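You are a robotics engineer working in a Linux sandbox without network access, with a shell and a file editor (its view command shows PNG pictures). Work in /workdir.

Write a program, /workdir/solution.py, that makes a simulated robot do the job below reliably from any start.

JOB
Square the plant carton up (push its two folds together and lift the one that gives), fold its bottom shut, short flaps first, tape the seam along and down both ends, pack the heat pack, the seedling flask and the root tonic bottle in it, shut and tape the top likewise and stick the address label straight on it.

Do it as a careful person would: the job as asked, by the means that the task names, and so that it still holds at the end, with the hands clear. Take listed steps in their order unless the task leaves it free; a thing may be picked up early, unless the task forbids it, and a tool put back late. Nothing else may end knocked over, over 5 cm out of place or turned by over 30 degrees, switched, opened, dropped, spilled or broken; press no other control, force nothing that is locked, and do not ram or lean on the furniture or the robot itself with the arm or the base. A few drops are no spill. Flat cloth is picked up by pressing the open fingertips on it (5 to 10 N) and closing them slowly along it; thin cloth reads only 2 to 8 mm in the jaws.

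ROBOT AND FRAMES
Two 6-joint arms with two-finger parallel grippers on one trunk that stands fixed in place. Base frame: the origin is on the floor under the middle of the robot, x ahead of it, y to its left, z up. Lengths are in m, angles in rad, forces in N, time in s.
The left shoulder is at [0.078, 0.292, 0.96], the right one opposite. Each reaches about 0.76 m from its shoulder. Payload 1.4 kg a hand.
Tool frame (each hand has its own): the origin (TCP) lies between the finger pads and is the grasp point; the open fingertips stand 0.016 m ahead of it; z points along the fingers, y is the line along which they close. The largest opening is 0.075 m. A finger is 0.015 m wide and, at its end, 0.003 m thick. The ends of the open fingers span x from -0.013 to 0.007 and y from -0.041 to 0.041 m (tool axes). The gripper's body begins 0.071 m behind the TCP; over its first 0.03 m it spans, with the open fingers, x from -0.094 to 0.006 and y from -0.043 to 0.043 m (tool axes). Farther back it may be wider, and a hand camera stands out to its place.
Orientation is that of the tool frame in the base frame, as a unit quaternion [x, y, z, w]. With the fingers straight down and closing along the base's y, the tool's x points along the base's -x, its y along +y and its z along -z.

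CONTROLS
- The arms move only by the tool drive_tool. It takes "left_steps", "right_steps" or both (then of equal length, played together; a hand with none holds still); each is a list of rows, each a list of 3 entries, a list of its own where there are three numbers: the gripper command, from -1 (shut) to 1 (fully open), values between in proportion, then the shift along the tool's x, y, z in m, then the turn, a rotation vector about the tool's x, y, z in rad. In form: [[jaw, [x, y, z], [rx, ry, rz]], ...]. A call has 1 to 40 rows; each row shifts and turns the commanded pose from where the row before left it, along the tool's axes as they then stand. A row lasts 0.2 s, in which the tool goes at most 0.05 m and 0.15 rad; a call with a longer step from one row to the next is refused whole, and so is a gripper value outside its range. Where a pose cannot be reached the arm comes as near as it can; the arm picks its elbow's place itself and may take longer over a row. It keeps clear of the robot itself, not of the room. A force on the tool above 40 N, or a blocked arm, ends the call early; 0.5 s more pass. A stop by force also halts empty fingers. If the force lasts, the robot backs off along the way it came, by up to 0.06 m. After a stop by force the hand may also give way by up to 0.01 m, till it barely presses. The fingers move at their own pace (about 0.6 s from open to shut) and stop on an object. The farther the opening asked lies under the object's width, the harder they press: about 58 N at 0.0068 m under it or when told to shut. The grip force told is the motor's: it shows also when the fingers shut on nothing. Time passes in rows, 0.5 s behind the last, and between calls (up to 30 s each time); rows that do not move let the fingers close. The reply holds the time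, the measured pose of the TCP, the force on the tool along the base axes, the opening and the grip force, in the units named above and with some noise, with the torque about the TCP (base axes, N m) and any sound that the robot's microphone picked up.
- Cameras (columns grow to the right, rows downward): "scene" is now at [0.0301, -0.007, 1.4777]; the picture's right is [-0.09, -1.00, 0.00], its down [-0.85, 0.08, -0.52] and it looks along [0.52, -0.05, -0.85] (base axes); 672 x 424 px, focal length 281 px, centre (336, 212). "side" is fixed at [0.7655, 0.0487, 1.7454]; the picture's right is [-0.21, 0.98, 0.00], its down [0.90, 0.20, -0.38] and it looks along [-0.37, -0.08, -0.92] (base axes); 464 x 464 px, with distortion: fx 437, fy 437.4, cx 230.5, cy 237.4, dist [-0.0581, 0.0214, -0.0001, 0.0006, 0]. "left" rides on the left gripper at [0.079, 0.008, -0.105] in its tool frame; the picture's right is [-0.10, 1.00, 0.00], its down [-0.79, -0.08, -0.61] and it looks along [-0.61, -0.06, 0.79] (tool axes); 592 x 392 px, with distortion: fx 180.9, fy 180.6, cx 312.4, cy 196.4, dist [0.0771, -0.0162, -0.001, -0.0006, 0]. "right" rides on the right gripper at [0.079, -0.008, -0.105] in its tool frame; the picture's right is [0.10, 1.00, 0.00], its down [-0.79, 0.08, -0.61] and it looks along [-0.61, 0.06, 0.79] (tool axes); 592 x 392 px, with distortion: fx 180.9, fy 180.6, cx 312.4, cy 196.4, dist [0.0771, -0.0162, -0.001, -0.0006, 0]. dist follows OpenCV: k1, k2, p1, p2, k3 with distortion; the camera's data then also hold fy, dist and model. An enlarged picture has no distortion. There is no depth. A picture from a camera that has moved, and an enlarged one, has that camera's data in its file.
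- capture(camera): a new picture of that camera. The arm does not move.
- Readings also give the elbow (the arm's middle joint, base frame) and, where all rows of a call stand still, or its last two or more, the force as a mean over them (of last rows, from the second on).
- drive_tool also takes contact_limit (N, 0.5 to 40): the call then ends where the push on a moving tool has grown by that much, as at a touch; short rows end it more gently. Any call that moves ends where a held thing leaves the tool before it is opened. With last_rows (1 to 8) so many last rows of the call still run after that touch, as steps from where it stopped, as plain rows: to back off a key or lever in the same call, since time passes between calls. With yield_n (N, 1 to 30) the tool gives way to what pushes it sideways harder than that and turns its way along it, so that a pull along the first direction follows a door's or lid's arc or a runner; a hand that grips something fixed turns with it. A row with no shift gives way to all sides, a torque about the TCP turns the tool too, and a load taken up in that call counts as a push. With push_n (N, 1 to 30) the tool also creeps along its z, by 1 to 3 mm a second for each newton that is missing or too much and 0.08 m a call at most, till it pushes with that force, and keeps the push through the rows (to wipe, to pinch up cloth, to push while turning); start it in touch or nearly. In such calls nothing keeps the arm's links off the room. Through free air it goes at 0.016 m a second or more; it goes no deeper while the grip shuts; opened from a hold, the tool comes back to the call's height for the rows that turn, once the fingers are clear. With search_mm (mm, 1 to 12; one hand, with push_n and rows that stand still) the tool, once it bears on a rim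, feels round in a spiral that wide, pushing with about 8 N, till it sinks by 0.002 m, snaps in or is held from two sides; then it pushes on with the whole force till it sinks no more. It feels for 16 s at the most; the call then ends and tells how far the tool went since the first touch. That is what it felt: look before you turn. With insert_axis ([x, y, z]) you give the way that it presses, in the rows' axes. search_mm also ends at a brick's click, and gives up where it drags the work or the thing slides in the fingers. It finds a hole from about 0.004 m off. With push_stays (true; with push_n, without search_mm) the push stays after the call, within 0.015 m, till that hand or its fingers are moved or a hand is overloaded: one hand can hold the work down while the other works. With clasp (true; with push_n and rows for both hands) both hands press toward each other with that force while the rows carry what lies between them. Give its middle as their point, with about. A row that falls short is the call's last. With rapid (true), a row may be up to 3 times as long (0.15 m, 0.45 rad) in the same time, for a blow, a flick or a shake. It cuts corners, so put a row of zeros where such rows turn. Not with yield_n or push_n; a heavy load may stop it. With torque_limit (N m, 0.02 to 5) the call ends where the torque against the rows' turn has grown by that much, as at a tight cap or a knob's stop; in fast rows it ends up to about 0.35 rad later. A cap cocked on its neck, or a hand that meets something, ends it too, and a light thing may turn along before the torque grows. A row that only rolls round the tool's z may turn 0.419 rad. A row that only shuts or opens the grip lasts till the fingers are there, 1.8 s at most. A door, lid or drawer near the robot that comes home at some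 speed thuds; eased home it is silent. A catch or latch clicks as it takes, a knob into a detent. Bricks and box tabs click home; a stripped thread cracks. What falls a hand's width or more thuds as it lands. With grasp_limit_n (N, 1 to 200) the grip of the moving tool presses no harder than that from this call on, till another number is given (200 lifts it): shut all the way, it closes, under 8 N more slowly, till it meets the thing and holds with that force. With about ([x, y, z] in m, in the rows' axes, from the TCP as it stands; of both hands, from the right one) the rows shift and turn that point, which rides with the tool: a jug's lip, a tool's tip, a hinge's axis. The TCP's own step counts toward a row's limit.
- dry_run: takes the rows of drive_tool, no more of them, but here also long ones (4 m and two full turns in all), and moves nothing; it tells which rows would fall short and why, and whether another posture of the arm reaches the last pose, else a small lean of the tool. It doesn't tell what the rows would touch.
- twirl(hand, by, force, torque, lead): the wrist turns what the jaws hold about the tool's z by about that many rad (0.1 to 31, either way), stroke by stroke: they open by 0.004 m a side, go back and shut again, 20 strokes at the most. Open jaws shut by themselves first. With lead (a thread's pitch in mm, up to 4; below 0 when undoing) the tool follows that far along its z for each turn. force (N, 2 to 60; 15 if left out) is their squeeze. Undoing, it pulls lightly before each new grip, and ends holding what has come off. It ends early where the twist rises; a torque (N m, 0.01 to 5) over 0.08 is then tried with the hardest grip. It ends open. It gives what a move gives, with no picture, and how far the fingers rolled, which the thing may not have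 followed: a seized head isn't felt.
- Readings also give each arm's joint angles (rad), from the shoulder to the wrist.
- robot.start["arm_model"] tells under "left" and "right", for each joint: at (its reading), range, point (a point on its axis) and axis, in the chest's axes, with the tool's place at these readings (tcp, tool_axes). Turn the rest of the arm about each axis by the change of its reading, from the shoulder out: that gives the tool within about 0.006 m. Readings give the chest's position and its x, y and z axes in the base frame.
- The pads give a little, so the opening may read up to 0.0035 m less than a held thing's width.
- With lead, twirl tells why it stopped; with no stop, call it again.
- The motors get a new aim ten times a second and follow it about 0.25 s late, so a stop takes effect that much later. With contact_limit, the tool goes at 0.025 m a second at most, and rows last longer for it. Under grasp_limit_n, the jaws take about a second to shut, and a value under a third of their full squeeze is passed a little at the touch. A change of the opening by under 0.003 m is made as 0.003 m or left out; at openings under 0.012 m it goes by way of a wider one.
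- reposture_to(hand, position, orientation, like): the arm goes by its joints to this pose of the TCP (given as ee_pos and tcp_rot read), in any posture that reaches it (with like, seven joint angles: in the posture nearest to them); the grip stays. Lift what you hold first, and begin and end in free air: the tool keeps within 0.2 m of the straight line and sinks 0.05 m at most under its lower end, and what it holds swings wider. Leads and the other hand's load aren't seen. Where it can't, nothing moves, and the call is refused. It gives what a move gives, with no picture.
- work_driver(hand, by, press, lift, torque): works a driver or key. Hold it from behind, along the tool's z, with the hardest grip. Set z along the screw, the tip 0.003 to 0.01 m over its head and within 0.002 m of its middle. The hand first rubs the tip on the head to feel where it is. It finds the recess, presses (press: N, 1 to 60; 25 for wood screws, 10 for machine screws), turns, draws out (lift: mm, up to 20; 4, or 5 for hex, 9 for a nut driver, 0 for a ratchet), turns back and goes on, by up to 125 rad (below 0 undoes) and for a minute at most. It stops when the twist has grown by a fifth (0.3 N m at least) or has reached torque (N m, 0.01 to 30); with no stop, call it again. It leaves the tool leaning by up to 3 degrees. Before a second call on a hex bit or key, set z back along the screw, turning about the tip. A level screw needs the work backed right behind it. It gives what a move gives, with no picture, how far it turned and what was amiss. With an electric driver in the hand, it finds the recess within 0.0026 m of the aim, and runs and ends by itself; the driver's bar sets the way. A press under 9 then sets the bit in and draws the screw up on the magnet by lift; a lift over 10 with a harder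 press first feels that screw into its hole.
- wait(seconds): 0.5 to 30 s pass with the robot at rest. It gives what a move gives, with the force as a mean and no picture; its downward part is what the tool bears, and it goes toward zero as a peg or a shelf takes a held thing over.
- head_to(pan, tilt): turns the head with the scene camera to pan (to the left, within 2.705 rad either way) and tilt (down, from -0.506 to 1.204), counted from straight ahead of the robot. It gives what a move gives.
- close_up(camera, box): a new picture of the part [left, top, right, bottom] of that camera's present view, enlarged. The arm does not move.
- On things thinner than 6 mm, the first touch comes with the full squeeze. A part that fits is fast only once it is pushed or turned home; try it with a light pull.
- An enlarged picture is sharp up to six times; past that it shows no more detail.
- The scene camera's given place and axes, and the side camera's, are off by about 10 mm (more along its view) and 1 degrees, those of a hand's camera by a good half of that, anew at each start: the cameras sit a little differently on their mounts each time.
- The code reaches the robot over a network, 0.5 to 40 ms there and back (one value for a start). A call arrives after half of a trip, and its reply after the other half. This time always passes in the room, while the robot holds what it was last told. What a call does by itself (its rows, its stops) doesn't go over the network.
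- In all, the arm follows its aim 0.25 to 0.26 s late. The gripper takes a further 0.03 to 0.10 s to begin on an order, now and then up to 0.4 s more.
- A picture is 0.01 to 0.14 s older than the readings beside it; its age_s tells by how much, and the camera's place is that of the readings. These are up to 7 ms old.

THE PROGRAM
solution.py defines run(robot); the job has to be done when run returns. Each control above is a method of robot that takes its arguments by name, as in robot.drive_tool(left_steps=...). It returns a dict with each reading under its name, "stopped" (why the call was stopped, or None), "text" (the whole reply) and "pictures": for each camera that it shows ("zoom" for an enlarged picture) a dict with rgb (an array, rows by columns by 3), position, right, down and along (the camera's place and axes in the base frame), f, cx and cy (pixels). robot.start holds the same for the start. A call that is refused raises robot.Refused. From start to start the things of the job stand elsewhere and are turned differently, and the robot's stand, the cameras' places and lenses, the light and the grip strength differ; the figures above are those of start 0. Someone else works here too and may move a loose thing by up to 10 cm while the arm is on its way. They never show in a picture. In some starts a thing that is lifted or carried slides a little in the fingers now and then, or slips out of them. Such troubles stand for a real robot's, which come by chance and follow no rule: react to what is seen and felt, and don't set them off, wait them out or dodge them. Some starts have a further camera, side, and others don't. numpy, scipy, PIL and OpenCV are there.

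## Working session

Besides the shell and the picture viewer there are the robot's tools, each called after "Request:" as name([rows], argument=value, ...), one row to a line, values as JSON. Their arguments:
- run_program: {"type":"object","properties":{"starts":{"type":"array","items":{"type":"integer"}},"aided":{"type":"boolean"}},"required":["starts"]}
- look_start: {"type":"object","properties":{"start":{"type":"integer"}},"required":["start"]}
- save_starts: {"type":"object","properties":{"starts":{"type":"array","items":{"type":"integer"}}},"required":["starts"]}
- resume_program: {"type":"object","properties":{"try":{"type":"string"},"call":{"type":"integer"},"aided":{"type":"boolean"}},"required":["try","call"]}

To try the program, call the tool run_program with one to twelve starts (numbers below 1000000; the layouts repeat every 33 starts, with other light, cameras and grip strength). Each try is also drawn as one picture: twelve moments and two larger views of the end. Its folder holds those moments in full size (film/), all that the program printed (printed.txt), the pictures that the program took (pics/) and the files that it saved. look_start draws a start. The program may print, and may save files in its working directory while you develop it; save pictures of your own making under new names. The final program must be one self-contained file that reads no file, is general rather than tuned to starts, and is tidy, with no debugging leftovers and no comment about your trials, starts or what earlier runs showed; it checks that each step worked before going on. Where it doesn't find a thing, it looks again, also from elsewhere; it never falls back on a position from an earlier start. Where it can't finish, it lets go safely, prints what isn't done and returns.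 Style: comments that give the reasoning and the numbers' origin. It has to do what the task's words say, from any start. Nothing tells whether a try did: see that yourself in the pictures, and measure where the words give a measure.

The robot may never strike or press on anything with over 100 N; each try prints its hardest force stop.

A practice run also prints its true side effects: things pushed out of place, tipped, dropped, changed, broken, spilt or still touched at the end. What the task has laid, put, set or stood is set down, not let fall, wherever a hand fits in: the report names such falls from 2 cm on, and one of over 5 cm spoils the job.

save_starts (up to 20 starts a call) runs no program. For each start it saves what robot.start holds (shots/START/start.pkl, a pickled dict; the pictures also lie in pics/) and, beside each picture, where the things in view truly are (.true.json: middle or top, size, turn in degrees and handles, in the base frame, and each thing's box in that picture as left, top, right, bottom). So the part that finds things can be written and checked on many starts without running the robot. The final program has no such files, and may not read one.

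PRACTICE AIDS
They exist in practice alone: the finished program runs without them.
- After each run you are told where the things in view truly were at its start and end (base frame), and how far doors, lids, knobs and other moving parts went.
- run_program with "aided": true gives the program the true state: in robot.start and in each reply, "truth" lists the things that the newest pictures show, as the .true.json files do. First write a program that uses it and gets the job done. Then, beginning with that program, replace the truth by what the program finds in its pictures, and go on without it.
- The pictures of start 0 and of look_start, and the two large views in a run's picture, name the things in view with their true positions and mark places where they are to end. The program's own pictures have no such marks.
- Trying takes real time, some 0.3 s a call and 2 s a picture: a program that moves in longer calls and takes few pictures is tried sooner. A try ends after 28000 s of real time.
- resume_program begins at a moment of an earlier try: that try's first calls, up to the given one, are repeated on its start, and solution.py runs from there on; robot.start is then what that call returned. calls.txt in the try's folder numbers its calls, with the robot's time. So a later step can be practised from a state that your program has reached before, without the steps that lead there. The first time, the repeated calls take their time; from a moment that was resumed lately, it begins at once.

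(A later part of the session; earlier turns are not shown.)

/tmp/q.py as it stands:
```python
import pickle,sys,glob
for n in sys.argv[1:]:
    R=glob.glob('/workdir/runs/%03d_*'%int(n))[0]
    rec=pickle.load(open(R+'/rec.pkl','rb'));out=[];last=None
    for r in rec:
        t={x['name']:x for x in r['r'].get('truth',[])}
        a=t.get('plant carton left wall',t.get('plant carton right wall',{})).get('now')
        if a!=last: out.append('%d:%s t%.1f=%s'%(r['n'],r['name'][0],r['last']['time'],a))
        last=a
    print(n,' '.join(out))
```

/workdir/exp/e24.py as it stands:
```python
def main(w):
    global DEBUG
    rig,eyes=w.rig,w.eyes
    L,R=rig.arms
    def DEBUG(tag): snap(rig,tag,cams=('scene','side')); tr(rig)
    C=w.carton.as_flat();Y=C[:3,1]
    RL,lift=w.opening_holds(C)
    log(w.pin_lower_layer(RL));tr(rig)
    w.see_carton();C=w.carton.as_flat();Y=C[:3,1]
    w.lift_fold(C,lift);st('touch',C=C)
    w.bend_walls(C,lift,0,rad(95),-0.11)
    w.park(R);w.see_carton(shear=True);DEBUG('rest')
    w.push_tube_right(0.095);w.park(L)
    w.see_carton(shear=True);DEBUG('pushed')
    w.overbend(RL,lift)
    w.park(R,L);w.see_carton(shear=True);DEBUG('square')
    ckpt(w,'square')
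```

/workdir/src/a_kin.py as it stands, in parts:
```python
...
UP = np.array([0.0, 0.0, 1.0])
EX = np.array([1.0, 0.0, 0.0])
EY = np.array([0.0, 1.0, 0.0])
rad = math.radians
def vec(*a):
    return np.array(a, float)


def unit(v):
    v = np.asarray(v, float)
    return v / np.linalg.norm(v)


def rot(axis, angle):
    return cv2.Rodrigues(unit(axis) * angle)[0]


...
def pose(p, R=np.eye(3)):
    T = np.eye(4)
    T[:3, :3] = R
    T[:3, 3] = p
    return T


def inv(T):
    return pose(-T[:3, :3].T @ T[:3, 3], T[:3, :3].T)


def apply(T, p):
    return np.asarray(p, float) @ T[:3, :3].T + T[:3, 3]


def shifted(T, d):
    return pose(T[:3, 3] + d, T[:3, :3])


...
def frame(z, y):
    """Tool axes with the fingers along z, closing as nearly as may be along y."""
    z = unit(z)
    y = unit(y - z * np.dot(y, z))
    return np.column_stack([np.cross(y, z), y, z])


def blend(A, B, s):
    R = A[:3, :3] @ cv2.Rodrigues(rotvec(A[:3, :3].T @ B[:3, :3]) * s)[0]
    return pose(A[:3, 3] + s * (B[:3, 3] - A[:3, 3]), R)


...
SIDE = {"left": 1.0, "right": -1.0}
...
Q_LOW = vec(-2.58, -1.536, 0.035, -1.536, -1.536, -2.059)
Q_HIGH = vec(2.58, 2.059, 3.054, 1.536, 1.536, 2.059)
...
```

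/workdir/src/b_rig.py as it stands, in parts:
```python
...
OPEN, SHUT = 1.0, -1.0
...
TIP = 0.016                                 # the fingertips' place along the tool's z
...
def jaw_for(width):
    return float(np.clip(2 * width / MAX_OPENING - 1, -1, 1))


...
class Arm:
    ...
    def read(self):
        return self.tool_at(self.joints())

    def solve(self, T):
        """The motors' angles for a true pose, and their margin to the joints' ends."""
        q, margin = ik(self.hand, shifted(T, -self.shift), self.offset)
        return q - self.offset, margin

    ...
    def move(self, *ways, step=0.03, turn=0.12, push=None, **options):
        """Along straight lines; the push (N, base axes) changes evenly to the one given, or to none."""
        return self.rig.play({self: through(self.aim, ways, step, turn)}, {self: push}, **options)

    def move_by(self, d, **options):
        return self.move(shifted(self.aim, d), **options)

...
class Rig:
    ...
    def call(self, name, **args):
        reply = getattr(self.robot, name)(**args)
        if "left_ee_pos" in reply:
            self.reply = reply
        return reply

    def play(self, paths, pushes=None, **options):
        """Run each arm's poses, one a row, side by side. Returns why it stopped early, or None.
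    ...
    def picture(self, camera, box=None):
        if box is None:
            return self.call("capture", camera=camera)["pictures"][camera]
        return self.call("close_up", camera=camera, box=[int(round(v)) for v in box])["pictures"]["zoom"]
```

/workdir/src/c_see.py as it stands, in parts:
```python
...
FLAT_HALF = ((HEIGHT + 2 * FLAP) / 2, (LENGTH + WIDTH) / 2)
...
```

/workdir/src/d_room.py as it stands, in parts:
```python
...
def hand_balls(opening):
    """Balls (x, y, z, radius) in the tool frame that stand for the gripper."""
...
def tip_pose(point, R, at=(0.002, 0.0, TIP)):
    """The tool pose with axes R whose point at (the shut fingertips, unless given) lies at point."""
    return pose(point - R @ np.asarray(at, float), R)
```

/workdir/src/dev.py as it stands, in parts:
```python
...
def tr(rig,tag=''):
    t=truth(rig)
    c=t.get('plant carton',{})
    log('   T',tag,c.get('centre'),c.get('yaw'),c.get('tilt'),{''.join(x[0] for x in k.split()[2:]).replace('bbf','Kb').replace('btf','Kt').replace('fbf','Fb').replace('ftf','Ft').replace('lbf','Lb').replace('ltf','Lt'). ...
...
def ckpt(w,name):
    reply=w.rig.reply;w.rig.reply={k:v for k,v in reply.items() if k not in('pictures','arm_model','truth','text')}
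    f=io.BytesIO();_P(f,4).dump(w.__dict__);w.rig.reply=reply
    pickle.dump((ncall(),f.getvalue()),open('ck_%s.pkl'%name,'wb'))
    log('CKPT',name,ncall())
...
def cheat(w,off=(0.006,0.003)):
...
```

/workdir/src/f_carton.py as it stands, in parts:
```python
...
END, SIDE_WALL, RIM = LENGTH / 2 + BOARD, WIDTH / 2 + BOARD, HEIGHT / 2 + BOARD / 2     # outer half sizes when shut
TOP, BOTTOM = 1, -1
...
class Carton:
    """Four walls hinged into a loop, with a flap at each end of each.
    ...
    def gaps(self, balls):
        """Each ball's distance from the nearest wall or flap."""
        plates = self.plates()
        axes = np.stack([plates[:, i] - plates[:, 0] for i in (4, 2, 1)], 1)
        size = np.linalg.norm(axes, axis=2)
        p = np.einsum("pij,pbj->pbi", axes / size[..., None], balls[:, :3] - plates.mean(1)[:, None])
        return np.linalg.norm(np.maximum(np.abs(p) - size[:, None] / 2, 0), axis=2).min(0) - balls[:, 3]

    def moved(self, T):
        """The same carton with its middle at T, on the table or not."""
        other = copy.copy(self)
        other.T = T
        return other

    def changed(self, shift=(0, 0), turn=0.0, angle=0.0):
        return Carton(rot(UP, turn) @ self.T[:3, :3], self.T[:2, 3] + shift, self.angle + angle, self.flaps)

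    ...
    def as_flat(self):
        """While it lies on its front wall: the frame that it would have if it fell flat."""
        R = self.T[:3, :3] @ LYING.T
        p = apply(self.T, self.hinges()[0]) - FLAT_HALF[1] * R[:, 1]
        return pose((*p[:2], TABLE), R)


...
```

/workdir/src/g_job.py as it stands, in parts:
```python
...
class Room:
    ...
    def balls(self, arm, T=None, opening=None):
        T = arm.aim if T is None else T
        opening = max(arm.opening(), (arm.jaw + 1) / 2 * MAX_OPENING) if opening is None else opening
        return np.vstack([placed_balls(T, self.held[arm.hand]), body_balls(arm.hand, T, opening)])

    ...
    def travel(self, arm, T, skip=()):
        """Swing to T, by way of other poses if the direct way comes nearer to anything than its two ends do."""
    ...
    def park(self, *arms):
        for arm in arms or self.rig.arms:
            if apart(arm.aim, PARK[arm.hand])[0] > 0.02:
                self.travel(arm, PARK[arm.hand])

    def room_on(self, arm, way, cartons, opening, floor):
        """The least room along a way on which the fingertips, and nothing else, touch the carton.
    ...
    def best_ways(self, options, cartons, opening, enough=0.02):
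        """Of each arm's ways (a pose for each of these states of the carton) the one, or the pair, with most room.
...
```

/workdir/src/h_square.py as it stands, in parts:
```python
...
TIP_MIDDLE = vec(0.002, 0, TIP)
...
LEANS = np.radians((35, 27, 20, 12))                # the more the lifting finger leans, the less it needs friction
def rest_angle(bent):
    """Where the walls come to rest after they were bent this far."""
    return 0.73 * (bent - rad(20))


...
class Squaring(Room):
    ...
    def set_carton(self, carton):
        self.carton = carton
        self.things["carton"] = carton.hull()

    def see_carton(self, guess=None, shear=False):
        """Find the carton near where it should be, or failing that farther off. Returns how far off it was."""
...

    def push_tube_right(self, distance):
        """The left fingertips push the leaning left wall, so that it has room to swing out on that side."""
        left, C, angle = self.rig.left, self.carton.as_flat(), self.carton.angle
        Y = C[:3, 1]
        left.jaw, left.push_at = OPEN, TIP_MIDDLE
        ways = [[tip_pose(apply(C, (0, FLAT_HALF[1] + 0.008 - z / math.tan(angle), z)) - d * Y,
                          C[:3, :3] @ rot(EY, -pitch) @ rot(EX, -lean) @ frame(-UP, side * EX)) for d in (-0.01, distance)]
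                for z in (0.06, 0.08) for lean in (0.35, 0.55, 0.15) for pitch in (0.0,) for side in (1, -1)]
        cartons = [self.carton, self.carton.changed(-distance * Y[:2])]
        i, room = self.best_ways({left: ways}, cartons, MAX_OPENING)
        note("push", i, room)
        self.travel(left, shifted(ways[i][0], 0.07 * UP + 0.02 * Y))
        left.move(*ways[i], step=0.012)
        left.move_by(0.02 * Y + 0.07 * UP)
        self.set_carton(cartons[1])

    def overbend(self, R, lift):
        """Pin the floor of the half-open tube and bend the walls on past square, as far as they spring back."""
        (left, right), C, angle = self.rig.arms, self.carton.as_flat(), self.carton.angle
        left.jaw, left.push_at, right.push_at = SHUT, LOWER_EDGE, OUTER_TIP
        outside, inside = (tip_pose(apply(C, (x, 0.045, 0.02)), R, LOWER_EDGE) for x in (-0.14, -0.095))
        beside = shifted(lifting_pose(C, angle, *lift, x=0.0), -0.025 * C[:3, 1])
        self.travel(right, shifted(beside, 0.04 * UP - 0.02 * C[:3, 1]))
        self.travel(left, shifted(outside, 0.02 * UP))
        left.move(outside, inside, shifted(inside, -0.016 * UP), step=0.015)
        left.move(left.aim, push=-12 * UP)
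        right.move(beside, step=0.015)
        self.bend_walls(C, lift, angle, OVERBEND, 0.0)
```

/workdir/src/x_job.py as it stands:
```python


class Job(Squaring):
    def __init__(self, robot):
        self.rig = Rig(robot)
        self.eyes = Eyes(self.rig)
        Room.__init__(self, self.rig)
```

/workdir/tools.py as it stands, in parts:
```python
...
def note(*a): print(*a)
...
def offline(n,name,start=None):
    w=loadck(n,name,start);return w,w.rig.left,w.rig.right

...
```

View /tmp/a.png

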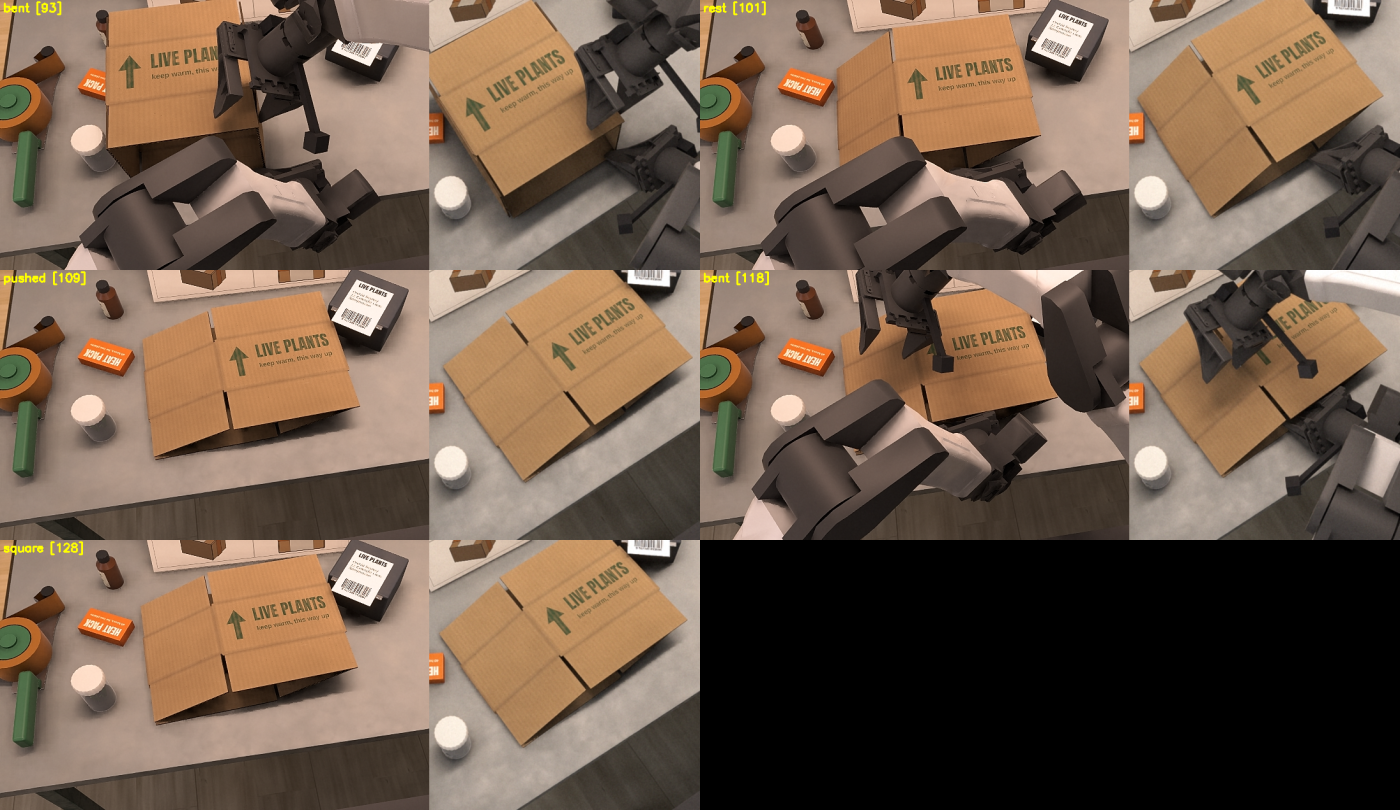

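```bash
cd /workdir; cat exp/e18.py exp/e19.py | cut -c1-220; cut -c1-200 runs/023_*/log.txt | head -40; cut -c1-200 runs/024_*/log.txt
```

```text
def main(w):
    rig,eyes=w.rig,w.eyes
    L,R=rig.arms
    C=flat_pose(*w.flat);Y=C[:3,1];X=C[:3,0]
    RR=R.aim[:3,:3];padR=R.push_at
    def TA(y,z): return tip_pose(apply(C,(-0.10,y,z)),RR,padR)
    def arcp(th): return TA(-0.035-0.14*math.cos(th)-0.003*math.sin(th),0.002+0.14*math.sin(th))
    def go(a,b,f=0):
        t=rad(b)
        rig.play({R:[arcp(rad(t)) for t in np.linspace(a,b,int(abs(b-a)/4)+2)[1:]]},{R:f*(UP*math.cos(t)+Y*math.sin(t))})
    def show(tag,pic=True):
        if pic: snap(rig,tag,cams=('scene','left'))
        else: rig.picture('left')
        st(tag,R,C=C);tr(rig)
    go(44,10);show('back10',0)
    go(10,70,2);show('70',0)
    go(70,30);show('back30',0)
    go(30,90,2);show('90')
    go(90,50);show('back50',0)
    rig.call('wait',seconds=10);show('w',0)
    go(50,105,2);show('105')
    go(105,60);show('back60',0)
    ckpt(w,'b105')
    go(60,120,2);show('120')
    go(120,70);show('back70')
    rig.call('wait',seconds=20);show('w',0)
    ckpt(w,'b120')
def main(w):
    rig,eyes=w.rig,w.eyes
    L,R=rig.arms
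    C=flat_pose(*w.flat);Y=C[:3,1];X=C[:3,0]
    RR=R.aim[:3,:3];padR=R.push_at
    def TA(y,z): return tip_pose(apply(C,(-0.10,y,z)),RR,padR)
    def arcp(th): return TA(-0.035-0.14*math.cos(th)-0.003*math.sin(th),0.002+0.14*math.sin(th))
    def go(a,b,f=0):
        t=rad(b)
        rig.play({R:[arcp(rad(t)) for t in np.linspace(a,b,int(abs(b-a)/4)+2)[1:]]},{R:f*(UP*math.cos(t)+Y*math.sin(t))})
    def show(tag,pic=True):
        if pic: snap(rig,tag,cams=('scene','left'))
        else: rig.picture('left')
        st(tag,R,C=C);tr(rig)
    go(70,20);show('back20')
    rig.call('wait',seconds=20);show('w',0)
    go(20,120,2);show('120',0);rig.call('wait',seconds=30);rig.call('wait',seconds=30);show('w',0)
    go(120,20);show('back20',0)
    go(20,124,2)
    R.push_at=padR
    for t in (132,140,148):
        R.move(arcp(rad(t)),step=0.01,push=2*Y-UP);show('o%d'%t)
    R.move(arcp(rad(135)),arcp(rad(120)),step=0.01);go(120,30);show('back30')
    rig.call('wait',seconds=20);show('w',0)
[135] back10 r tip [-0.1013 -0.1711  0.0252] m-a [-1.  2. -1.] a0.5 F [0.4 0.  3.6] op 0.0751
   T  [0.543, 0.056, 0.742] -90.0 0 {'Kb': -2.2, 'Kt': -0.1, 'bw': 164.4, 'Fb': -0.1, 'Ft': 0.7, 'Lb': 0.1, 'lw': 15.6, 'Rb': 1.3, 'rw': 15.6}
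[137] 70 r tip [-0.1028 -0.0905  0.1272] m-a [-2. -4. -7.] a1.6 F [-0.6 -2.7 -2. ] op 0.0751
   T  [0.544, 0.056, 0.742] -90.0 0 {'Kb': -2.1, 'Kt': -0.1, 'bw': 116.7, 'Fb': -0.0, 'Ft': 0.7, 'Lb': 0.1, 'lw': 63.3, 'Rb': 5.4, 'Rt': 0.2, 'rw': 63.3}
[139] back30 r tip [-0.1031 -0.1587  0.0691] m-a [-2. -1. -3.] a0.9 F [0.6 0.6 1.8] op 0.0751
   T  [0.544, 0.056, 0.742] -90.0 0 {'Kb': -2.1, 'Kt': -0.1, 'bw': 150.5, 'Fb': -0.1, 'Lb': 0.1, 'lw': 29.5, 'Rb': 2.3, 'Rt': 0.2, 'rw': 29.5}
[142] 90 r tip [-0.1009 -0.0393  0.1417] m-a [-1. -1. -0.] a0.6 F [ 0.7 -2.8  2. ] op 0.0751
   T  [0.544, 0.056, 0.742] -90.0 0 {'Kb': -2.1, 'Kt': -0.1, 'bw': 94.8, 'Fb': -0.0, 'Ft': 0.7, 'Lb': 0.1, 'lw': 85.2, 'Rb': 5.3, 'Rt': 0.2, 'rw': 85.2}
[144] back50 r tip [-0.1018 -0.1292  0.107 ] m-a [-1. -2. -2.] a0.7 F [0.7 0.4 1.7] op 0.0751
   T  [0.544, 0.056, 0.742] -90.0 0 {'Kb': -2.1, 'Kt': -0.1, 'bw': 131.9, 'Fb': -0.1, 'Ft': 0.7, 'Lb': 0.1, 'lw': 48.1, 'Rb': 2.5, 'Rt': 0.2, 'rw': 48.1}
[146] w r tip [-0.1022 -0.1298  0.1061] m-a [-2. -2. -3.] a0.8 F [ 0.1 -0.2  0.5] op 0.0751
   T  [0.544, 0.056, 0.742] -90.0 0 {'Kb': -2.1, 'Kt': -0.1, 'bw': 132.3, 'Fb': -0.1, 'Ft': 0.7, 'Lb': 0.1, 'lw': 47.7, 'Rb': 2.5, 'Rt': 0.2, 'rw': 47.7}
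[149] 105 r tip [-0.1014 -0.0029  0.1371] m-a [-1. -1. -0.] a0.5 F [-5.6 -4.5  0.1] op 0.0751
   T  [0.544, 0.056, 0.742] -90.0 0 {'Kb': -2.1, 'Kt': -0.1, 'bw': 79.9, 'Fb': -0.0, 'Ft': 0.7, 'Lb': 0.1, 'lw': 100.1, 'Rb': 6.1, 'Rt': 0.2, 'rw': 100.1}
[151] back60 r tip [-0.1014 -0.1087  0.118 ] m-a [-1. -1. -6.] a0.9 F [4.8 1.7 1.1] op 0.0751
   T  [0.544, 0.056, 0.742] -90.0 0 {'Kb': -2.1, 'Kt': -0.1, 'bw': 122.7, 'Fb': -0.1, 'Ft': 0.7, 'Lb': 0.1, 'lw': 57.3, 'Rb': 2.2, 'Rt': 0.2, 'rw': 57.3}
CKPT b105 151
[154] 120 r tip [-0.1025  0.0302  0.1204] m-a [-2. -2. -3.] a1.0 F [-5.6 -6.4  0.6] op 0.0751
   T  [0.544, 0.056, 0.742] -90.0 0 {'Kb': -2.1, 'Kt': -0.1, 'bw': 64.2, 'Fb': -0.5, 'Ft': 0.7, 'Lb': 0.1, 'lw': 115.8, 'Rb': 5.9, 'Rt': 0.2, 'rw': 115.8}
[157] back70 r tip [-0.1021 -0.0867  0.1292] m-a [-2. -1. -5.] a0.7 F [ 6.3  1.9 -1.3] op 0.0751
   T  [0.544, 0.056, 0.742] -90.0 0 {'Kb': -2.1, 'Kt': -0.1, 'bw': 112.5, 'Fb': -0.1, 'Ft': 0.7, 'Lb': 0.1, 'lw': 67.5, 'Rb': 1.8, 'Rt': 0.2, 'rw': 67.5}
[159] w r tip [-0.1022 -0.0872  0.1295] m-a [-2. -1. -4.] a0.7 F [ 2.6  0.5 -1. ] op 0.0751
   T  [0.544, 0.057, 0.742] -90.0 0 {'Kb': -2.1, 'Kt': -0.1, 'bw': 112.8, 'Fb': -0.1, 'Ft': 0.7, 'Lb': 0.1, 'lw': 67.2, 'Rb': 1.8, 'Rt': 0.2, 'rw': 67.2}
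CKPT b120 159
[162] back20 r tip [-0.1    -0.1675  0.0513] m-a [0. 0. 1.] a0.2 F [0.1 0.4 3.2] op 0.0751
   T  [0.544, 0.057, 0.742] -90.0 0 {'Kb': 2.1, 'Kt': -0.1, 'bw': 143.4, 'Fb': -0.1, 'Lb': 0.1, 'lw': 36.6, 'Rb': 0.1, 'Rt': 0.2, 'rw': 36.6}
[164] w r tip [-0.1007 -0.1678  0.0501] m-a [-0. -0.  0.] a0.4 F [-0.2 -0.5  2.4] op 0.0751
   T  [0.544, 0.057, 0.742] -90.0 0 {'Kb': 2.0, 'Kt': -0.1, 'bw': 144.1, 'Fb': -0.1, 'Lb': 0.1, 'lw': 35.9, 'Rb': 0.1, 'Rt': 0.2, 'rw': 35.9}
[166] 120 r tip [-0.1035  0.0317  0.1216] m-a [-3. -1. -2.] a0.8 F [-5.4 -5.1  0.7] op 0.0751
   T  [0.544, 0.057, 0.742] -90.0 0 {'Kb': 0.8, 'Kt': -0.1, 'bw': 63.5, 'Fb': -0.2, 'Ft': 0.7, 'Lb': 0.1, 'lw': 116.5, 'Rb': 5.1, 'Rt': 0.2, 'rw': 116.5}
[169] w r tip [-0.103   0.0338  0.1207] m-a [-3.  2. -3.] a0.8 F [-2.5 -3.7  1.5] op 0.0751
   T  [0.544, 0.057, 0.742] -90.0 0 {'Kb': 0.7, 'Kt': -0.1, 'bw': 62.4, 'Fb': -0.2, 'Ft': 0.7, 'Lb': 0.1, 'lw': 117.6, 'Rb': 4.9, 'Rt': 0.2, 'rw': 117.6}
[171] back20 r tip [-0.1028 -0.1622  0.056 ] m-a [-3.  4.  7.] a1.9 F [-0.6  0.5  3.6] op 0.0751
   T  [0.544, 0.057, 0.742] -90.0 1 {'Kb': 4.4, 'Kt': -0.1, 'bw': 138.4, 'Fb': 0.7, 'Lb': 0.1, 'lw': 41.6, 'Rb': -1.6, 'Rt': 0.2, 'rw': 41.6}
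[175] o132 r tip [-0.1033  0.0559  0.106 ] m-a [-3. -0. -0.] a0.6 F [-8.7 -7.3  1.3] op 0.0751
   T  [0.545, 0.057, 0.742] -90.0 0 {'Kb': 1.1, 'Kt': -0.1, 'bw': 50.8, 'Fb': -1.2, 'Ft': 0.7, 'Lb': 1.2, 'lw': 129.2, 'Rb': 4.7, 'Rt': 0.2, 'rw': 129.2}
[178] o140 r tip [-0.1033  0.0661  0.0974] m-a [-3. -4.  5.] a0.7 F [ -7.4 -10.    4.8] op 0.0751
   T  [0.545, 0.057, 0.743] -90.0 1 {'Kb': 0.8, 'Kt': -0.1, 'bw': 45.0, 'Fb': -1.7, 'Ft': 0.7, 'Lb': 1.3, 'lw': 135.0, 'Rb': 4.6, 'Rt': 0.2, 'rw': 135.0}
[181] o148 r tip [-0.1024  0.0686  0.0967] m-a [ -1. -13.  20.] a1.8 F [ -9.5 -15.2  10.7] op 0.0751
   T  [0.545, 0.057, 0.743] -90.0 1 {'Kb': 0.8, 'Kt': -0.1, 'bw': 45.0, 'Fb': -2.9, 'Ft': 1.0, 'Lb': 1.3, 'lw': 135.0, 'Rb': 6.3, 'Rt': 0.2, 'rw': 135.0}
[185] back30 r tip [-0.1027 -0.1562  0.0715] m-a [-2.  2. -1.] a0.7 F [-2.3  0.5  2. ] op 0.0751
   T  [0.545, 0.057, 0.742] -90.0 0 {'Kb': 0.8, 'bw': 92.8, 'Fb': -0.0, 'Ft': 1.0, 'Lb': 1.3, 'lw': 87.2, 'Rb': 1.5, 'Rt': 0.2, 'rw': 87.2}
[187] w r tip [-0.1032 -0.1572  0.0705] m-a [-3.  1. -2.] a0.7 F [-1.3  0.7  1.6] op 0.0751
   T  [0.545, 0.057, 0.742] -90.0 0 {'Kb': 0.8, 'bw': 92.8, 'Fb': -0.0, 'Ft': 1.0, 'Lb': 1.3, 'lw': 87.2, 'Rb': 1.5, 'Rt': 0.2, 'rw': 87.2}
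```

```bash
cd /workdir
python3 - <<'E'
p='src/h_square.py';s=open(p).read()
s=s.replace('''    return 0.73 * (bent - rad(20))''','''    return bent - rad(48) - rad(11) * math.cos(bent - rad(48))''')
i=s.index('    def push_tube_right');j=s.index('    def overbend')
s=s[:i]+'''    def draw_tube_right(self, distance):
        """The left fingertips press on the foot of the left wall and draw the tube away from the things on that side."""
        left, C, angle = self.rig.left, self.carton.as_flat(), self.carton.angle
        Y = C[:3, 1]
        left.jaw, left.push_at = SHUT, TIP_MIDDLE
        foot = apply(C, (-0.005, FLAT_HALF[1] - 0.018 * math.cos(angle), 0.007 + 0.018 * math.sin(angle)))
        ways = [[tip_pose(foot - d * Y, rot(UP, heading) @ rot(EY, -lean) @ frame(-UP, EY)) for d in (0, distance)]
                for lean in (0.4, 0.25, 0.55) for heading in (-0.3, 0.0, -0.6, 0.3)]
        cartons = [self.carton, self.carton.changed(-distance * Y[:2])]
        i, room = self.best_ways({left: ways}, cartons, 0.0)
        note("push", i, room)
        self.travel(left, shifted(ways[i][0], 0.09 * UP))
        left.move(ways[i][0], step=0.02)
        left.move(left.aim, push=-5 * UP)
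        left.move(left.aim, push=-5 * UP - 3 * Y)
        left.move(ways[i][1], step=0.012, push=left.push)
        left.move(left.aim)
        left.move_by(0.09 * UP)
        self.set_carton(cartons[1])

'''+s[j:]
open(p,'w').write(s)
E
sed -i 's/push_tube_right/draw_tube_right/' exp/e24.py
./mk exp/e24.py 30 laid
```

```text
resume try runs/030_start17 call 60
```

Request:
resume_program(try="runs/030_start17", call=60, aided=true)

```text
start 17: the program ran to its end; ended at 214 s after 73 calls; force stops 0; side effects: none; picture: runs/036_start17/film.png
truly, at the start (base frame, m): plant carton middle [0.467, 0.049, 0.742], turned -86.0 degrees; heat pack middle [0.593, 0.217, 0.751], turned 60.0 degrees; plant carton inside top [0.418, 0.046, 0.818], turned -86.0 degrees; seedling flask middle [0.442, 0.234, 0.779], turned 173.0 degrees; root tonic bottle middle [0.711, 0.214, 0.781], turned 143.0 degrees; address label middle [0.585, -0.263, 0.815], turned -128.0 degrees; plant carton back bottom flap middle [0.383, -0.106, 0.751], turned to 0.0 degrees (shut 90.0, open 0.0); plant carton front bottom flap middle [0.374, 0.044, 0.742], turned to 0.0 degrees (shut 90.0, open 0.0); plant carton left bottom flap middle [0.375, 0.079, 0.748], turned to 0.0 degrees (shut 90.0, open 0.0); plant carton back wall middle [0.477, -0.1, 0.751], turned to 178.0 degrees (shut 90.0, open 0.0); plant carton left wall middle [0.465, 0.085, 0.748], turned to 2.0 degrees (shut 90.0, open 0.0); plant carton back top flap middle [0.57, -0.094, 0.751], turned to 0.0 degrees (shut 90.0, open 0.0); plant carton front top flap middle [0.561, 0.055, 0.742], turned to 0.0 degrees (shut 90.0, open 0.0); plant carton left top flap middle [0.555, 0.09, 0.748], turned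 to 0.0 degrees (shut 90.0, open 0.0); green tape gun middle [0.517, 0.37, 0.769], turned 1.0 degrees
truly, at the end (base frame, m): plant carton middle [0.51, 0.056, 0.742], turned -84.0 degrees; heat pack middle [0.591, 0.245, 0.751], turned 61.0 degrees; seedling flask middle [0.439, 0.265, 0.779], turned 174.0 degrees; root tonic bottle middle [0.711, 0.214, 0.781], turned 143.0 degrees; address label middle [0.585, -0.263, 0.815], turned -128.0 degrees; pot deck middle [0.518, -0.595, 0.754], turned -2.0 degrees; parts block middle [0.408, -0.82, 0.748], turned -90.0 degrees; green tape gun middle [0.517, 0.37, 0.769], turned 1.0 degrees; level float middle [0.408, -0.863, 0.789], turned -90.0 degrees
truly, parts that move: plant carton back bottom flap turns from 90 (shut) to 0 (open) degrees: 0 at the start, -6.6 to 0.5 on the way, -1.2 at the end; plant carton front bottom flap turns from 90 (shut) to 0 (open) degrees: 0 at the start, -0.1 to 0.2 on the way, -0 at the end; plant carton left bottom flap turns from 90 (shut) to 0 (open) degrees: 0 at the start, 0 to 0.4 on the way, 0.4 at the end; plant carton back wall turns from 90 (shut) to 0 (open) degrees: 178 at the start, 45 to 178 on the way, 105.2 at the end; plant carton left wall turns from 90 (shut) to 0 (open) degrees: 2 at the start, 2 to 135 on the way, 74.8 at the end; plant carton back top flap turns from 90 (shut) to 0 (open) degrees: 0 at the start, -1 to 0 on the way, -1 at the end; plant carton front top flap turns from 90 (shut) to 0 (open) degrees: 0 at the start, 0 to 0 on the way, 0 at the end; plant carton left top flap turns from 90 (shut) to 0 (open) degrees: 0 at the start, 0 to 3.8 on the way, 3.8 at the end
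```

```bash
cd /workdir; R=$(./last); tail -n +9 $R/log.txt; ./mont 2 600 $(ls $R/s_*.png | tail -4)
```

```text
   T  [0.503, 0.058, 0.742] -90.0 0 {'Kb': -1.2, 'Kt': 0.0, 'bw': 86.0, 'Fb': -0.1, 'Ft': 0.0, 'Lb': 0.4, 'lw': 94.0, 'Rb': 5.2, 'Rt': -0.0, 'rw': 94.0}
[101] carton False [0.51   0.0017 0.789 ] 37.34942630757193 fill 0.943 off 0.0045
   T  [0.503, 0.058, 0.742] -90.0 0 {'Kb': -1.2, 'Kt': 0.0, 'bw': 143.2, 'Fb': -0.0, 'Ft': 0.0, 'Lb': 0.4, 'Lt': 0.0, 'lw': 36.8, 'Rb': 1.4, 'Rt': -0.0}
[103] push 4 0.016435715288511177
[112] carton False [ 0.5129 -0.0223  0.7685] 19.444495209733706 fill 0.959 off 0.0865
[113] carton True [ 0.5126 -0.0226  0.768 ] 19.086396587776942 fill 0.962 off 0.0870
   T  [0.501, 0.045, 0.742] -88.0 0 {}
   T  [0.51, 0.056, 0.742] -84.0 0 {'Kb': -1.2, 'Kt': -1.0, 'bw': 45.0, 'Fb': 0.2, 'Ft': 0.0, 'Lb': 0.4, 'lw': 135.0, 'Rb': -4.5, 'Rt': 1.2, 'rw': 135.0}
[131] carton False [0.5218 0.0391 0.8162] 75.91647313874635 fill 0.956 off 0.0310
   T  [0.51, 0.056, 0.742] -84.0 0 {}
CKPT square 133
```

View /tmp/a.png

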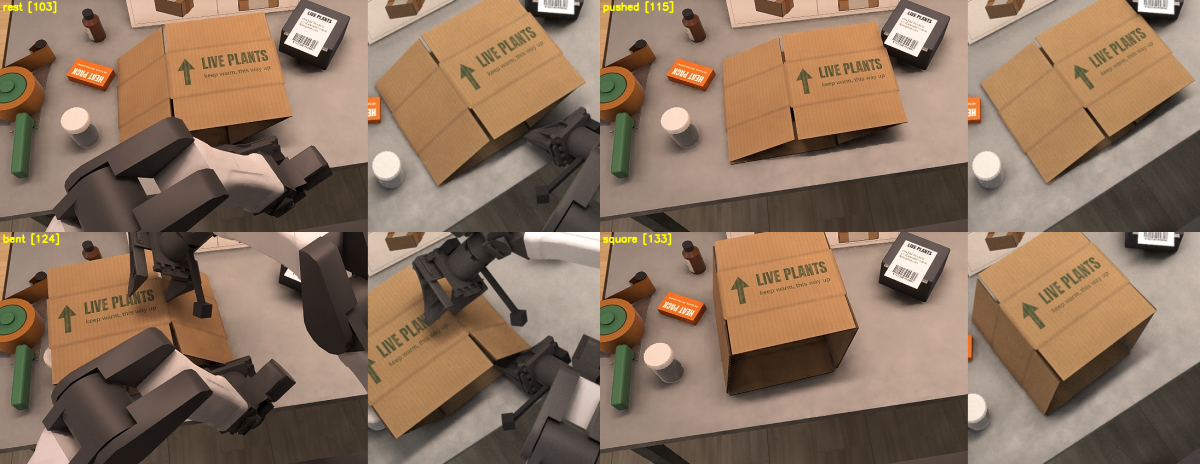

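```bash
cd /workdir; python3 /tmp/q.py 35 36; sed -n 120,135p runs/036*/calls.txt | cut -c1-150
```

```text
35 61:d t99.9=2.0 84:d t128.3=2.8 87:d t132.6=2.9 89:d t135.1=3.5 90:d t142.0=93.7 94:d t144.9=57.8 95:d t146.9=36.6 102:d t157.2=32.8 103:d t161.0=20.7 105:d t167.3=None 110:d t171.9=20.7 112:d t179.5=22.7 124:d t209.4=None
36 61:d t100.0=2.0 84:d t128.5=2.8 91:d t136.8=3.3 92:d t143.8=94.0 96:d t146.8=44.3 97:d t148.7=36.8 105:d t160.3=36.1 106:d t161.1=24.8 107:d t161.8=22.0 108:d t164.0=20.3 110:d t165.9=20.4 111:d t170.9=None 116:d t175.8=20.4 118:d t183.4=21.8 121:d t194.2=132.6 122:d t194.9=135.0 125:d t197.8=92.6 126:d t199.8=74.8 130:d t213.4=None
120 185.5 s drive_tool
121 194.2 s drive_tool
122 194.9 s drive_tool
123 195.0 s close_up
124 195.0 s close_up
125 197.8 s drive_tool
126 199.8 s drive_tool
127 200.7 s drive_tool
128 202.3 s drive_tool
129 206.7 s drive_tool
130 213.4 s drive_tool
131 213.4 s close_up
132 213.6 s close_up
133 213.7 s close_up
```

```bash
cd /workdir; cat > exp/e25.py <<'E'
def main(w):
    global DEBUG
    rig,eyes=w.rig,w.eyes
    L,R=rig.arms
    cheat(w)
    RL=rot(UP,0.2)@rot(EY,rad(32))@frame(EX,UP);lift=(LEANS[0],0.2)
    for hold in (0,0,10,30):
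        def DEBUG(tag):
            if hold: rig.call('wait',seconds=hold)
            rig.picture('scene');tr(rig,'held %d'%hold)
        w.overbend(RL,lift)
        w.park(R);w.see_carton(shear=True);rig.picture('scene');tr(rig,'rest')
    w.park(L);w.see_carton(shear=True)
    ckpt(w,'square')
E
./mk exp/e25.py 36 square
```

```text
resume try runs/036_start17 call 133
```

Request:
resume_program(try="runs/036_start17", call=133, aided=true)

```text
start 17: the program ran to its end; ended at 372 s after 61 calls; force stops 0; side effects: none; picture: runs/037_start17/film.png
truly, at the start (base frame, m): plant carton middle [0.467, 0.049, 0.742], turned -86.0 degrees; heat pack middle [0.593, 0.217, 0.751], turned 60.0 degrees; plant carton inside top [0.418, 0.046, 0.818], turned -86.0 degrees; seedling flask middle [0.442, 0.234, 0.779], turned 173.0 degrees; root tonic bottle middle [0.711, 0.214, 0.781], turned 143.0 degrees; address label middle [0.585, -0.263, 0.815], turned -128.0 degrees; plant carton back bottom flap middle [0.383, -0.106, 0.751], turned to 0.0 degrees (shut 90.0, open 0.0); plant carton front bottom flap middle [0.374, 0.044, 0.742], turned to 0.0 degrees (shut 90.0, open 0.0); plant carton left bottom flap middle [0.375, 0.079, 0.748], turned to 0.0 degrees (shut 90.0, open 0.0); plant carton back wall middle [0.477, -0.1, 0.751], turned to 178.0 degrees (shut 90.0, open 0.0); plant carton left wall middle [0.465, 0.085, 0.748], turned to 2.0 degrees (shut 90.0, open 0.0); plant carton back top flap middle [0.57, -0.094, 0.751], turned to 0.0 degrees (shut 90.0, open 0.0); plant carton front top flap middle [0.561, 0.055, 0.742], turned to 0.0 degrees (shut 90.0, open 0.0); plant carton left top flap middle [0.555, 0.09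, 0.748], turned to 0.0 degrees (shut 90.0, open 0.0); green tape gun middle [0.517, 0.37, 0.769], turned 1.0 degrees
truly, at the end (base frame, m): plant carton middle [0.516, 0.062, 0.742], turned -80.0 degrees; heat pack middle [0.59, 0.257, 0.751], turned 60.0 degrees; plant carton inside top [0.467, 0.053, 0.819], turned -80.0 degrees; seedling flask middle [0.439, 0.267, 0.779], turned 174.0 degrees; root tonic bottle middle [0.711, 0.214, 0.781], turned 143.0 degrees; address label middle [0.585, -0.263, 0.815], turned -128.0 degrees; pot deck middle [0.518, -0.595, 0.754], turned -2.0 degrees; parts block middle [0.408, -0.82, 0.748], turned -90.0 degrees; green tape gun middle [0.517, 0.37, 0.769], turned 1.0 degrees; level float middle [0.408, -0.863, 0.789], turned -90.0 degrees
truly, parts that move: plant carton back bottom flap turns from 90 (shut) to 0 (open) degrees: 0 at the start, -6.6 to 0.5 on the way, -1.1 at the end; plant carton front bottom flap turns from 90 (shut) to 0 (open) degrees: 0 at the start, -0.1 to 0.2 on the way, -0 at the end; plant carton left bottom flap turns from 90 (shut) to 0 (open) degrees: 0 at the start, 0 to 0.4 on the way, 0.4 at the end; plant carton back wall turns from 90 (shut) to 0 (open) degrees: 178 at the start, 45 to 178 on the way, 87.8 at the end; plant carton left wall turns from 90 (shut) to 0 (open) degrees: 2 at the start, 2 to 135 on the way, 92.2 at the end; plant carton back top flap turns from 90 (shut) to 0 (open) degrees: 0 at the start, -1.6 to 0 on the way, -1.3 at the end; plant carton front top flap turns from 90 (shut) to 0 (open) degrees: 0 at the start, 0 to 0 on the way, 0 at the end; plant carton left top flap turns from 90 (shut) to 0 (open) degrees: 0 at the start, 0 to 3.8 on the way,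 1.3 at the end
```

```bash
cd /workdir; R=$(./last); cut -c1-170 $R/log.txt;  python3 /tmp/q.py 37
```

```text
{'heat pack': [0.597, 0.248, 0.751], 'flask': [0.445, 0.268, 0.779], 'bottle': [0.717, 0.217, 0.781], 'label': [0.591, -0.26, 0.815], 'gun': [0.523, 0.373, 0.769], 'feede
   T held 0 [0.511, 0.057, 0.742] -83.0 0 {'Kb': -1.2, 'Kt': -1.3, 'bw': 45.0, 'Fb': -0.0, 'Ft': 0.0, 'Lb': 0.4, 'lw': 135.0, 'Rb': -16.1, 'Rt': 1.2, 'rw': 135.0}
[147] carton False [0.5226 0.0537 0.8183] 85.585135931579 fill 0.921 off 0.0141
   T rest [0.511, 0.058, 0.742] -83.0 0 {'Kb': -1.2, 'Kt': -1.3, 'bw': 95.2, 'Fb': -0.0, 'Ft': 0.0, 'Lb': 0.4, 'lw': 84.8, 'Rb': -3.9, 'Rt': 1.2, 'rw': 84.8}
   T held 0 [0.512, 0.058, 0.742] -82.0 0 {'Kb': -1.2, 'Kt': -1.3, 'bw': 45.0, 'Fb': -0.0, 'Ft': 0.0, 'Lb': 0.4, 'lw': 135.0, 'Rb': -17.9, 'Rt': 1.2, 'rw': 135.0}
  !! call 156 drive_tool None ["right hand out of reach, approached as far as the arm can: row 3 (row 3: the arm can't take that pose from this posture; short by 0.012 m 
[161] carton False [0.5244 0.0541 0.8184] 92.38900974875752 fill 0.922 off 0.0113
   T rest [0.513, 0.059, 0.742] -82.0 0 {'Kb': -1.2, 'Kt': -1.3, 'bw': 92.2, 'Fb': -0.0, 'Ft': 0.0, 'Lb': 0.4, 'lw': 87.8, 'Rb': -5.5, 'Rt': 1.2, 'rw': 87.8}
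   T held 10 [0.513, 0.06, 0.742] -81.0 0 {'Kb': -1.2, 'Kt': -1.3, 'bw': 45.0, 'Fb': -0.0, 'Ft': 0.0, 'Lb': 0.4, 'lw': 135.0, 'Rb': -18.6, 'Rt': 1.2, 'rw': 135.0}
[176] carton False [0.5274 0.0583 0.8175] 99.19288356593606 fill 0.925 off 0.0229
   T rest [0.514, 0.06, 0.742] -81.0 0 {'Kb': -1.2, 'Kt': -1.3, 'bw': 87.9, 'Fb': -0.0, 'Ft': 0.0, 'Lb': 0.4, 'lw': 92.1, 'Rb': -7.9, 'Rt': 1.2, 'rw': 92.1}
   T held 30 [0.515, 0.061, 0.742] -80.0 0 {'Kb': -1.1, 'Kt': -1.4, 'bw': 45.0, 'Fb': -0.0, 'Ft': 0.0, 'Lb': 0.4, 'lw': 135.0, 'Rb': -20.5, 'Rt': 1.2, 'rw': 135.0}
[191] carton False [0.5301 0.0581 0.8173] 100.26717943180634 fill 0.923 off 0.0308
   T rest [0.516, 0.062, 0.742] -80.0 0 {'Kb': -1.1, 'Kt': -1.3, 'bw': 87.8, 'Fb': -0.0, 'Ft': 0.0, 'Lb': 0.4, 'lw': 92.2, 'Rb': -9.3, 'Rt': 1.2, 'rw': 92.2}
[194] carton False [0.526  0.0685 0.8185] 91.672812504844 fill 0.953 off 0.0214
CKPT square 194
37 135:d t218.2=74.8 137:d t226.3=74.1 140:d t233.2=135.0 142:d t236.0=94.0 143:d t238.1=84.8 151:d t253.0=84.4 154:d t259.4=135.0 156:d t260.6=133.0 157:d t262.6=103.5 158:d t263.5=102.9 160:d t270.5=87.8 167:d t280.3=87.7 168:d t283.8=135.0 171:d t297.2=96.9 172:d t299.1=92.1 180:d t317.1=91.6 183:d t322.7=135.0 186:d t356.1=115.6 187:d t358.2=94.4 188:d t359.2=92.2 193:d t372.4=None
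```

```bash
cd /workdir
cat > src/i_turn.py <<'E'


# ------------------------------------------------------- turning the carton over

CLASP = 7               # N from each side: ten times what the carton's weight needs
INNER_EDGE = vec(0.007, 0, TIP)     # the fingertips' corner on the camera's side, where the pads grip


def level_frame(carton):
    """At the carton's middle: y along its long walls, z up."""
    u = unit(carton.T[:3, 0] * (1, 1, 0))
    return pose(carton.T[:3, 3], np.column_stack([np.cross(u, UP), u, UP]))


def heading_of(carton):
    return math.atan2(carton.T[1, 0], carton.T[0, 0])


def carton_way(carton, xy, heading, roll, lift, count):
    """The carton on its way up, round by roll about its long axis, and down at its new place."""
    R0, swing, way = carton.T[:3, :3], heading - heading_of(carton), []
    for s in np.linspace(0, 1, count):
        R = rot(UP, s * swing) @ rot(level_frame(carton)[:3, 1], s * roll) @ R0
        way.append(Carton(R, carton.T[:2, 3] + s * (np.asarray(xy) - carton.T[:2, 3]), carton.angle, carton.flaps))
    top = max(c.T[2, 3] for c in way) + lift
    heights = np.interp(np.linspace(0, 1, count), (0, 0.35, 0.65, 1), (way[0].T[2, 3] + lift, top, top, way[-1].T[2, 3] + lift))
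    return [carton] + [c.moved(shifted(c.T, max(z - c.T[2, 3], lift) * UP)) for c, z in zip(way, heights)] + [way[-1]]


def clasp_holds(hand, carton, roll):
    """Holds with both open fingertips on a short wall, in the carton's frame."""
    F, s, holds = level_frame(carton), SIDE[hand], []
    standing = abs(carton.T[2, 2]) > 0.7
    for inward in np.radians((40, 50, 30, 60)):
        for pitch in np.radians((10, 20, 0, 30) if roll else (90, 75, 60)):
            for x, z in ((-0.03, 0.0), (0.0, 0.0)) if standing else ((-0.02, 0.025), (-0.02, 0.0), (0.01, 0.025)):
                if not roll:
                    x, z = 0.0, 0.025
                R = rot(EY, pitch) @ rot(UP, -s * inward) @ frame(EX, -s * UP)
                holds.append(inv(carton.T) @ F @ tip_pose(vec(x, s * END, z), R, INNER_EDGE))
    return holds


class Turning(Squaring):
    """The carton is carried and turned between both hands, as it is too wide for one and too light to grip hard."""

    def plan_carry(self, xy, heading, roll):
        states = carton_way(self.carton, xy, heading, roll, 0.02, 5)
        holds = {arm: clasp_holds(arm.hand, self.carton, roll) for arm in self.rig.arms}
        i, k, room = self.best_ways({arm: [[c.T @ G for c in states] for G in holds[arm]] for arm in holds}, states, 0.07)
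        note("carry", i, k, room)
        return room, (holds[self.rig.left][i], holds[self.rig.right][k]) if i is not None else None

    def carry_carton(self, xy, heading, roll, holds):
        arms, start = self.rig.arms, self.carton
        for arm, G in zip(arms, holds):
            arm.jaw, arm.push_at = jaw_for(0.07), INNER_EDGE
            self.travel(arm, shifted(start.T @ G, 0.025 * SIDE[arm.hand] * start.T[:3, 0]))
        way = carton_way(start, xy, heading, roll, 0.02, 25)

        def go(cartons, force, away=0.0, sink=0.0):
            return self.rig.play(
                {arm: [shifted(c.T @ G, away * SIDE[arm.hand] * c.T[:3, 0] - sink * UP) for c in cartons] for arm, G in zip(arms, holds)},
                {arm: [-force * SIDE[arm.hand] * c.T[:3, 0] for c in cartons] for arm in arms})

        for away in (0.012, 0.0):
            go([start] * 2, 0, away)
        go([start] * 2, CLASP)
        if DEBUG: DEBUG("clasped")
        go(way[:14], CLASP)
        if DEBUG: DEBUG("mid")
        go(way[14:-1], CLASP)
        if DEBUG: DEBUG("turned")
        go([way[-1].moved(blend(way[-2].T, way[-1].T, s)) for s in (0.3, 0.6, 0.8, 1)], CLASP, sink=0.002)
        go([way[-1]] * 2, 0)
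        go([way[-1]] * 2, 0, 0.025)
        self.set_carton(way[-1])
E
sed -i 's/class Job(Squaring)/class Job(Turning)/' src/x_job.py
cat > /tmp/m.py <<'E'
exec(open('/workdir/tools.py').read())
import time
w,L,R=offline(37,'square');w.__class__=Job
c0=w.carton
for psi in (90,60,45,30):
  for xy in ((0.45,0.02),(0.40,0.02)):
    w.set_carton(c0);t=time.time()
    r1=w.plan_carry(xy,rad(psi),rad(90));w.set_carton(carton_way(w.carton,xy,rad(psi),rad(90),0.02,3)[-1])
    r2=w.plan_carry((0.47,0.02),rad(90),rad(90));w.set_carton(carton_way(w.carton,(0.47,0.02),rad(90),rad(90),0.02,3)[-1])
    w.carton.flaps[BOTTOM][:]=rad(90)
    r3=w.plan_carry(xy,rad(psi),rad(90))
    print(psi,xy,np.round([r1[0],r2[0],r3[0]],3),time.time()-t)
E
python3 /tmp/m.py | grep -v '^carry'
```

```text
90 (0.45, 0.02) [-0.011  0.014 -0.003] 1.4939188957214355
90 (0.4, 0.02) [-0.01   0.012 -0.003] 2.211606502532959
60 (0.45, 0.02) [-0.051 -0.003 -0.044] 2.303321599960327
60 (0.4, 0.02) [-0.041 -0.013 -0.041] 2.133615255355835
45 (0.45, 0.02) [-0.11  -0.01  -0.096] 1.2785205841064453
45 (0.4, 0.02) [-0.097 -0.019 -0.1  ] 1.4865779876708984
30 (0.45, 0.02) [-0.176 -0.024 -0.16 ] 1.1314549446105957
30 (0.4, 0.02) [-0.117 -0.028 -0.099] 1.2439651489257812
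```

```bash
cd /workdir; cat >> tools.py <<'E'
def why(w,arm,way,cartons,op):
    names=['joint','own','table']+[k for k in w.things if k!='carton'];out=[]
    depth=(TIP-hand_balls(op)[:,2])/0.07
    for T,c in zip(way,cartons):
        g=w.gaps(arm,T,('arm','carton'),op);cg=c.gaps(w.balls(arm,T,op)[len(w.held[arm.hand]):]);cg[:len(depth)]=np.where(depth>0.2,cg[:len(depth)]/np.clip(depth,0.2,1),1)
        q=arm.solve(T)[0];m=np.minimum(q-Q_LOW,Q_HIGH-q);n=names[g.argmin()]
        if n=='joint': n='q%d'%(m.argmin()+1) if m.min()/8<g.min()+1e-4 else 'reach'
        out.append('%s %.0f'%((n,g.min()*1000) if g.min()<cg.min() else ('c%d'%cg.argmin(),cg.min()*1000)))
    return ' | '.join(out)
E
cat > /tmp/m.py <<'E'
exec(open('/workdir/tools.py').read())
w,L,R=offline(37,'square');w.__class__=Job
print(len(hand_balls(0.07)))
c0=w.carton
for psi,xy in ((90,(0.45,0.02)),(50,(0.42,0.02))):
  states=carton_way(c0,xy,rad(psi),rad(90),0.02,5);print([c.T[2,3].round(3) for c in states])
  for a in (L,R):
    H=clasp_holds(a.hand,c0,1);ways=[[c.T@G for c in states] for G in H]
    r=[w.room_on(a,x,states,0.07,-1) for x in ways]
    for i in np.argsort(r)[::-1][:3]: print(psi,a.hand,i//12,i//3%4,i%3,why(w,a,ways[i],states,0.07))
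E
python3 /tmp/m.py
```

```text
121
[np.float64(0.818), np.float64(0.838), np.float64(0.89), np.float64(0.911), np.float64(0.911), np.float64(0.891), np.float64(0.871)]
90 left 3 3 2 flask -11 | flask -8 | flask 14 | flask 39 | flask 48 | q4 0 | flask -2
90 left 1 1 2 flask -12 | flask -10 | flask 24 | c120 27 | c120 27 | q4 20 | flask 21
90 left 3 1 2 flask -12 | flask -9 | flask 20 | flask 31 | flask 40 | flask 18 | flask -2
90 right 0 0 0 c120 27 | c120 27 | c120 27 | c120 27 | c120 27 | c120 27 | c120 27
90 right 2 0 0 c120 21 | c120 21 | c120 21 | c120 21 | c120 21 | c120 21 | c120 21
90 right 1 1 0 label 17 | label 19 | c120 38 | c120 38 | c120 38 | q4 32 | label 38
[np.float64(0.818), np.float64(0.838), np.float64(0.89), np.float64(0.911), np.float64(0.911), np.float64(0.891), np.float64(0.871)]
50 left 2 2 1 q4 -62 | q4 -57 | c21 23 | c21 23 | c21 23 | q4 -50 | q4 -46
50 left 0 2 1 q4 -51 | q4 -46 | flask 19 | c120 28 | c120 28 | reach -66 | reach -61
50 left 2 2 2 q4 -40 | q4 -33 | c120 -7 | c120 -7 | c120 -7 | reach -66 | reach -61
50 right 2 3 2 c120 4 | c120 4 | c120 4 | q6 -3 | q6 -40 | q6 -79 | q6 -79
50 right 2 3 0 c120 13 | c120 13 | c120 13 | q6 -7 | q6 -44 | q6 -79 | q6 -79
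50 right 2 1 0 c120 14 | c120 14 | c120 14 | q6 -4 | q6 -44 | q6 -83 | q6 -83
```

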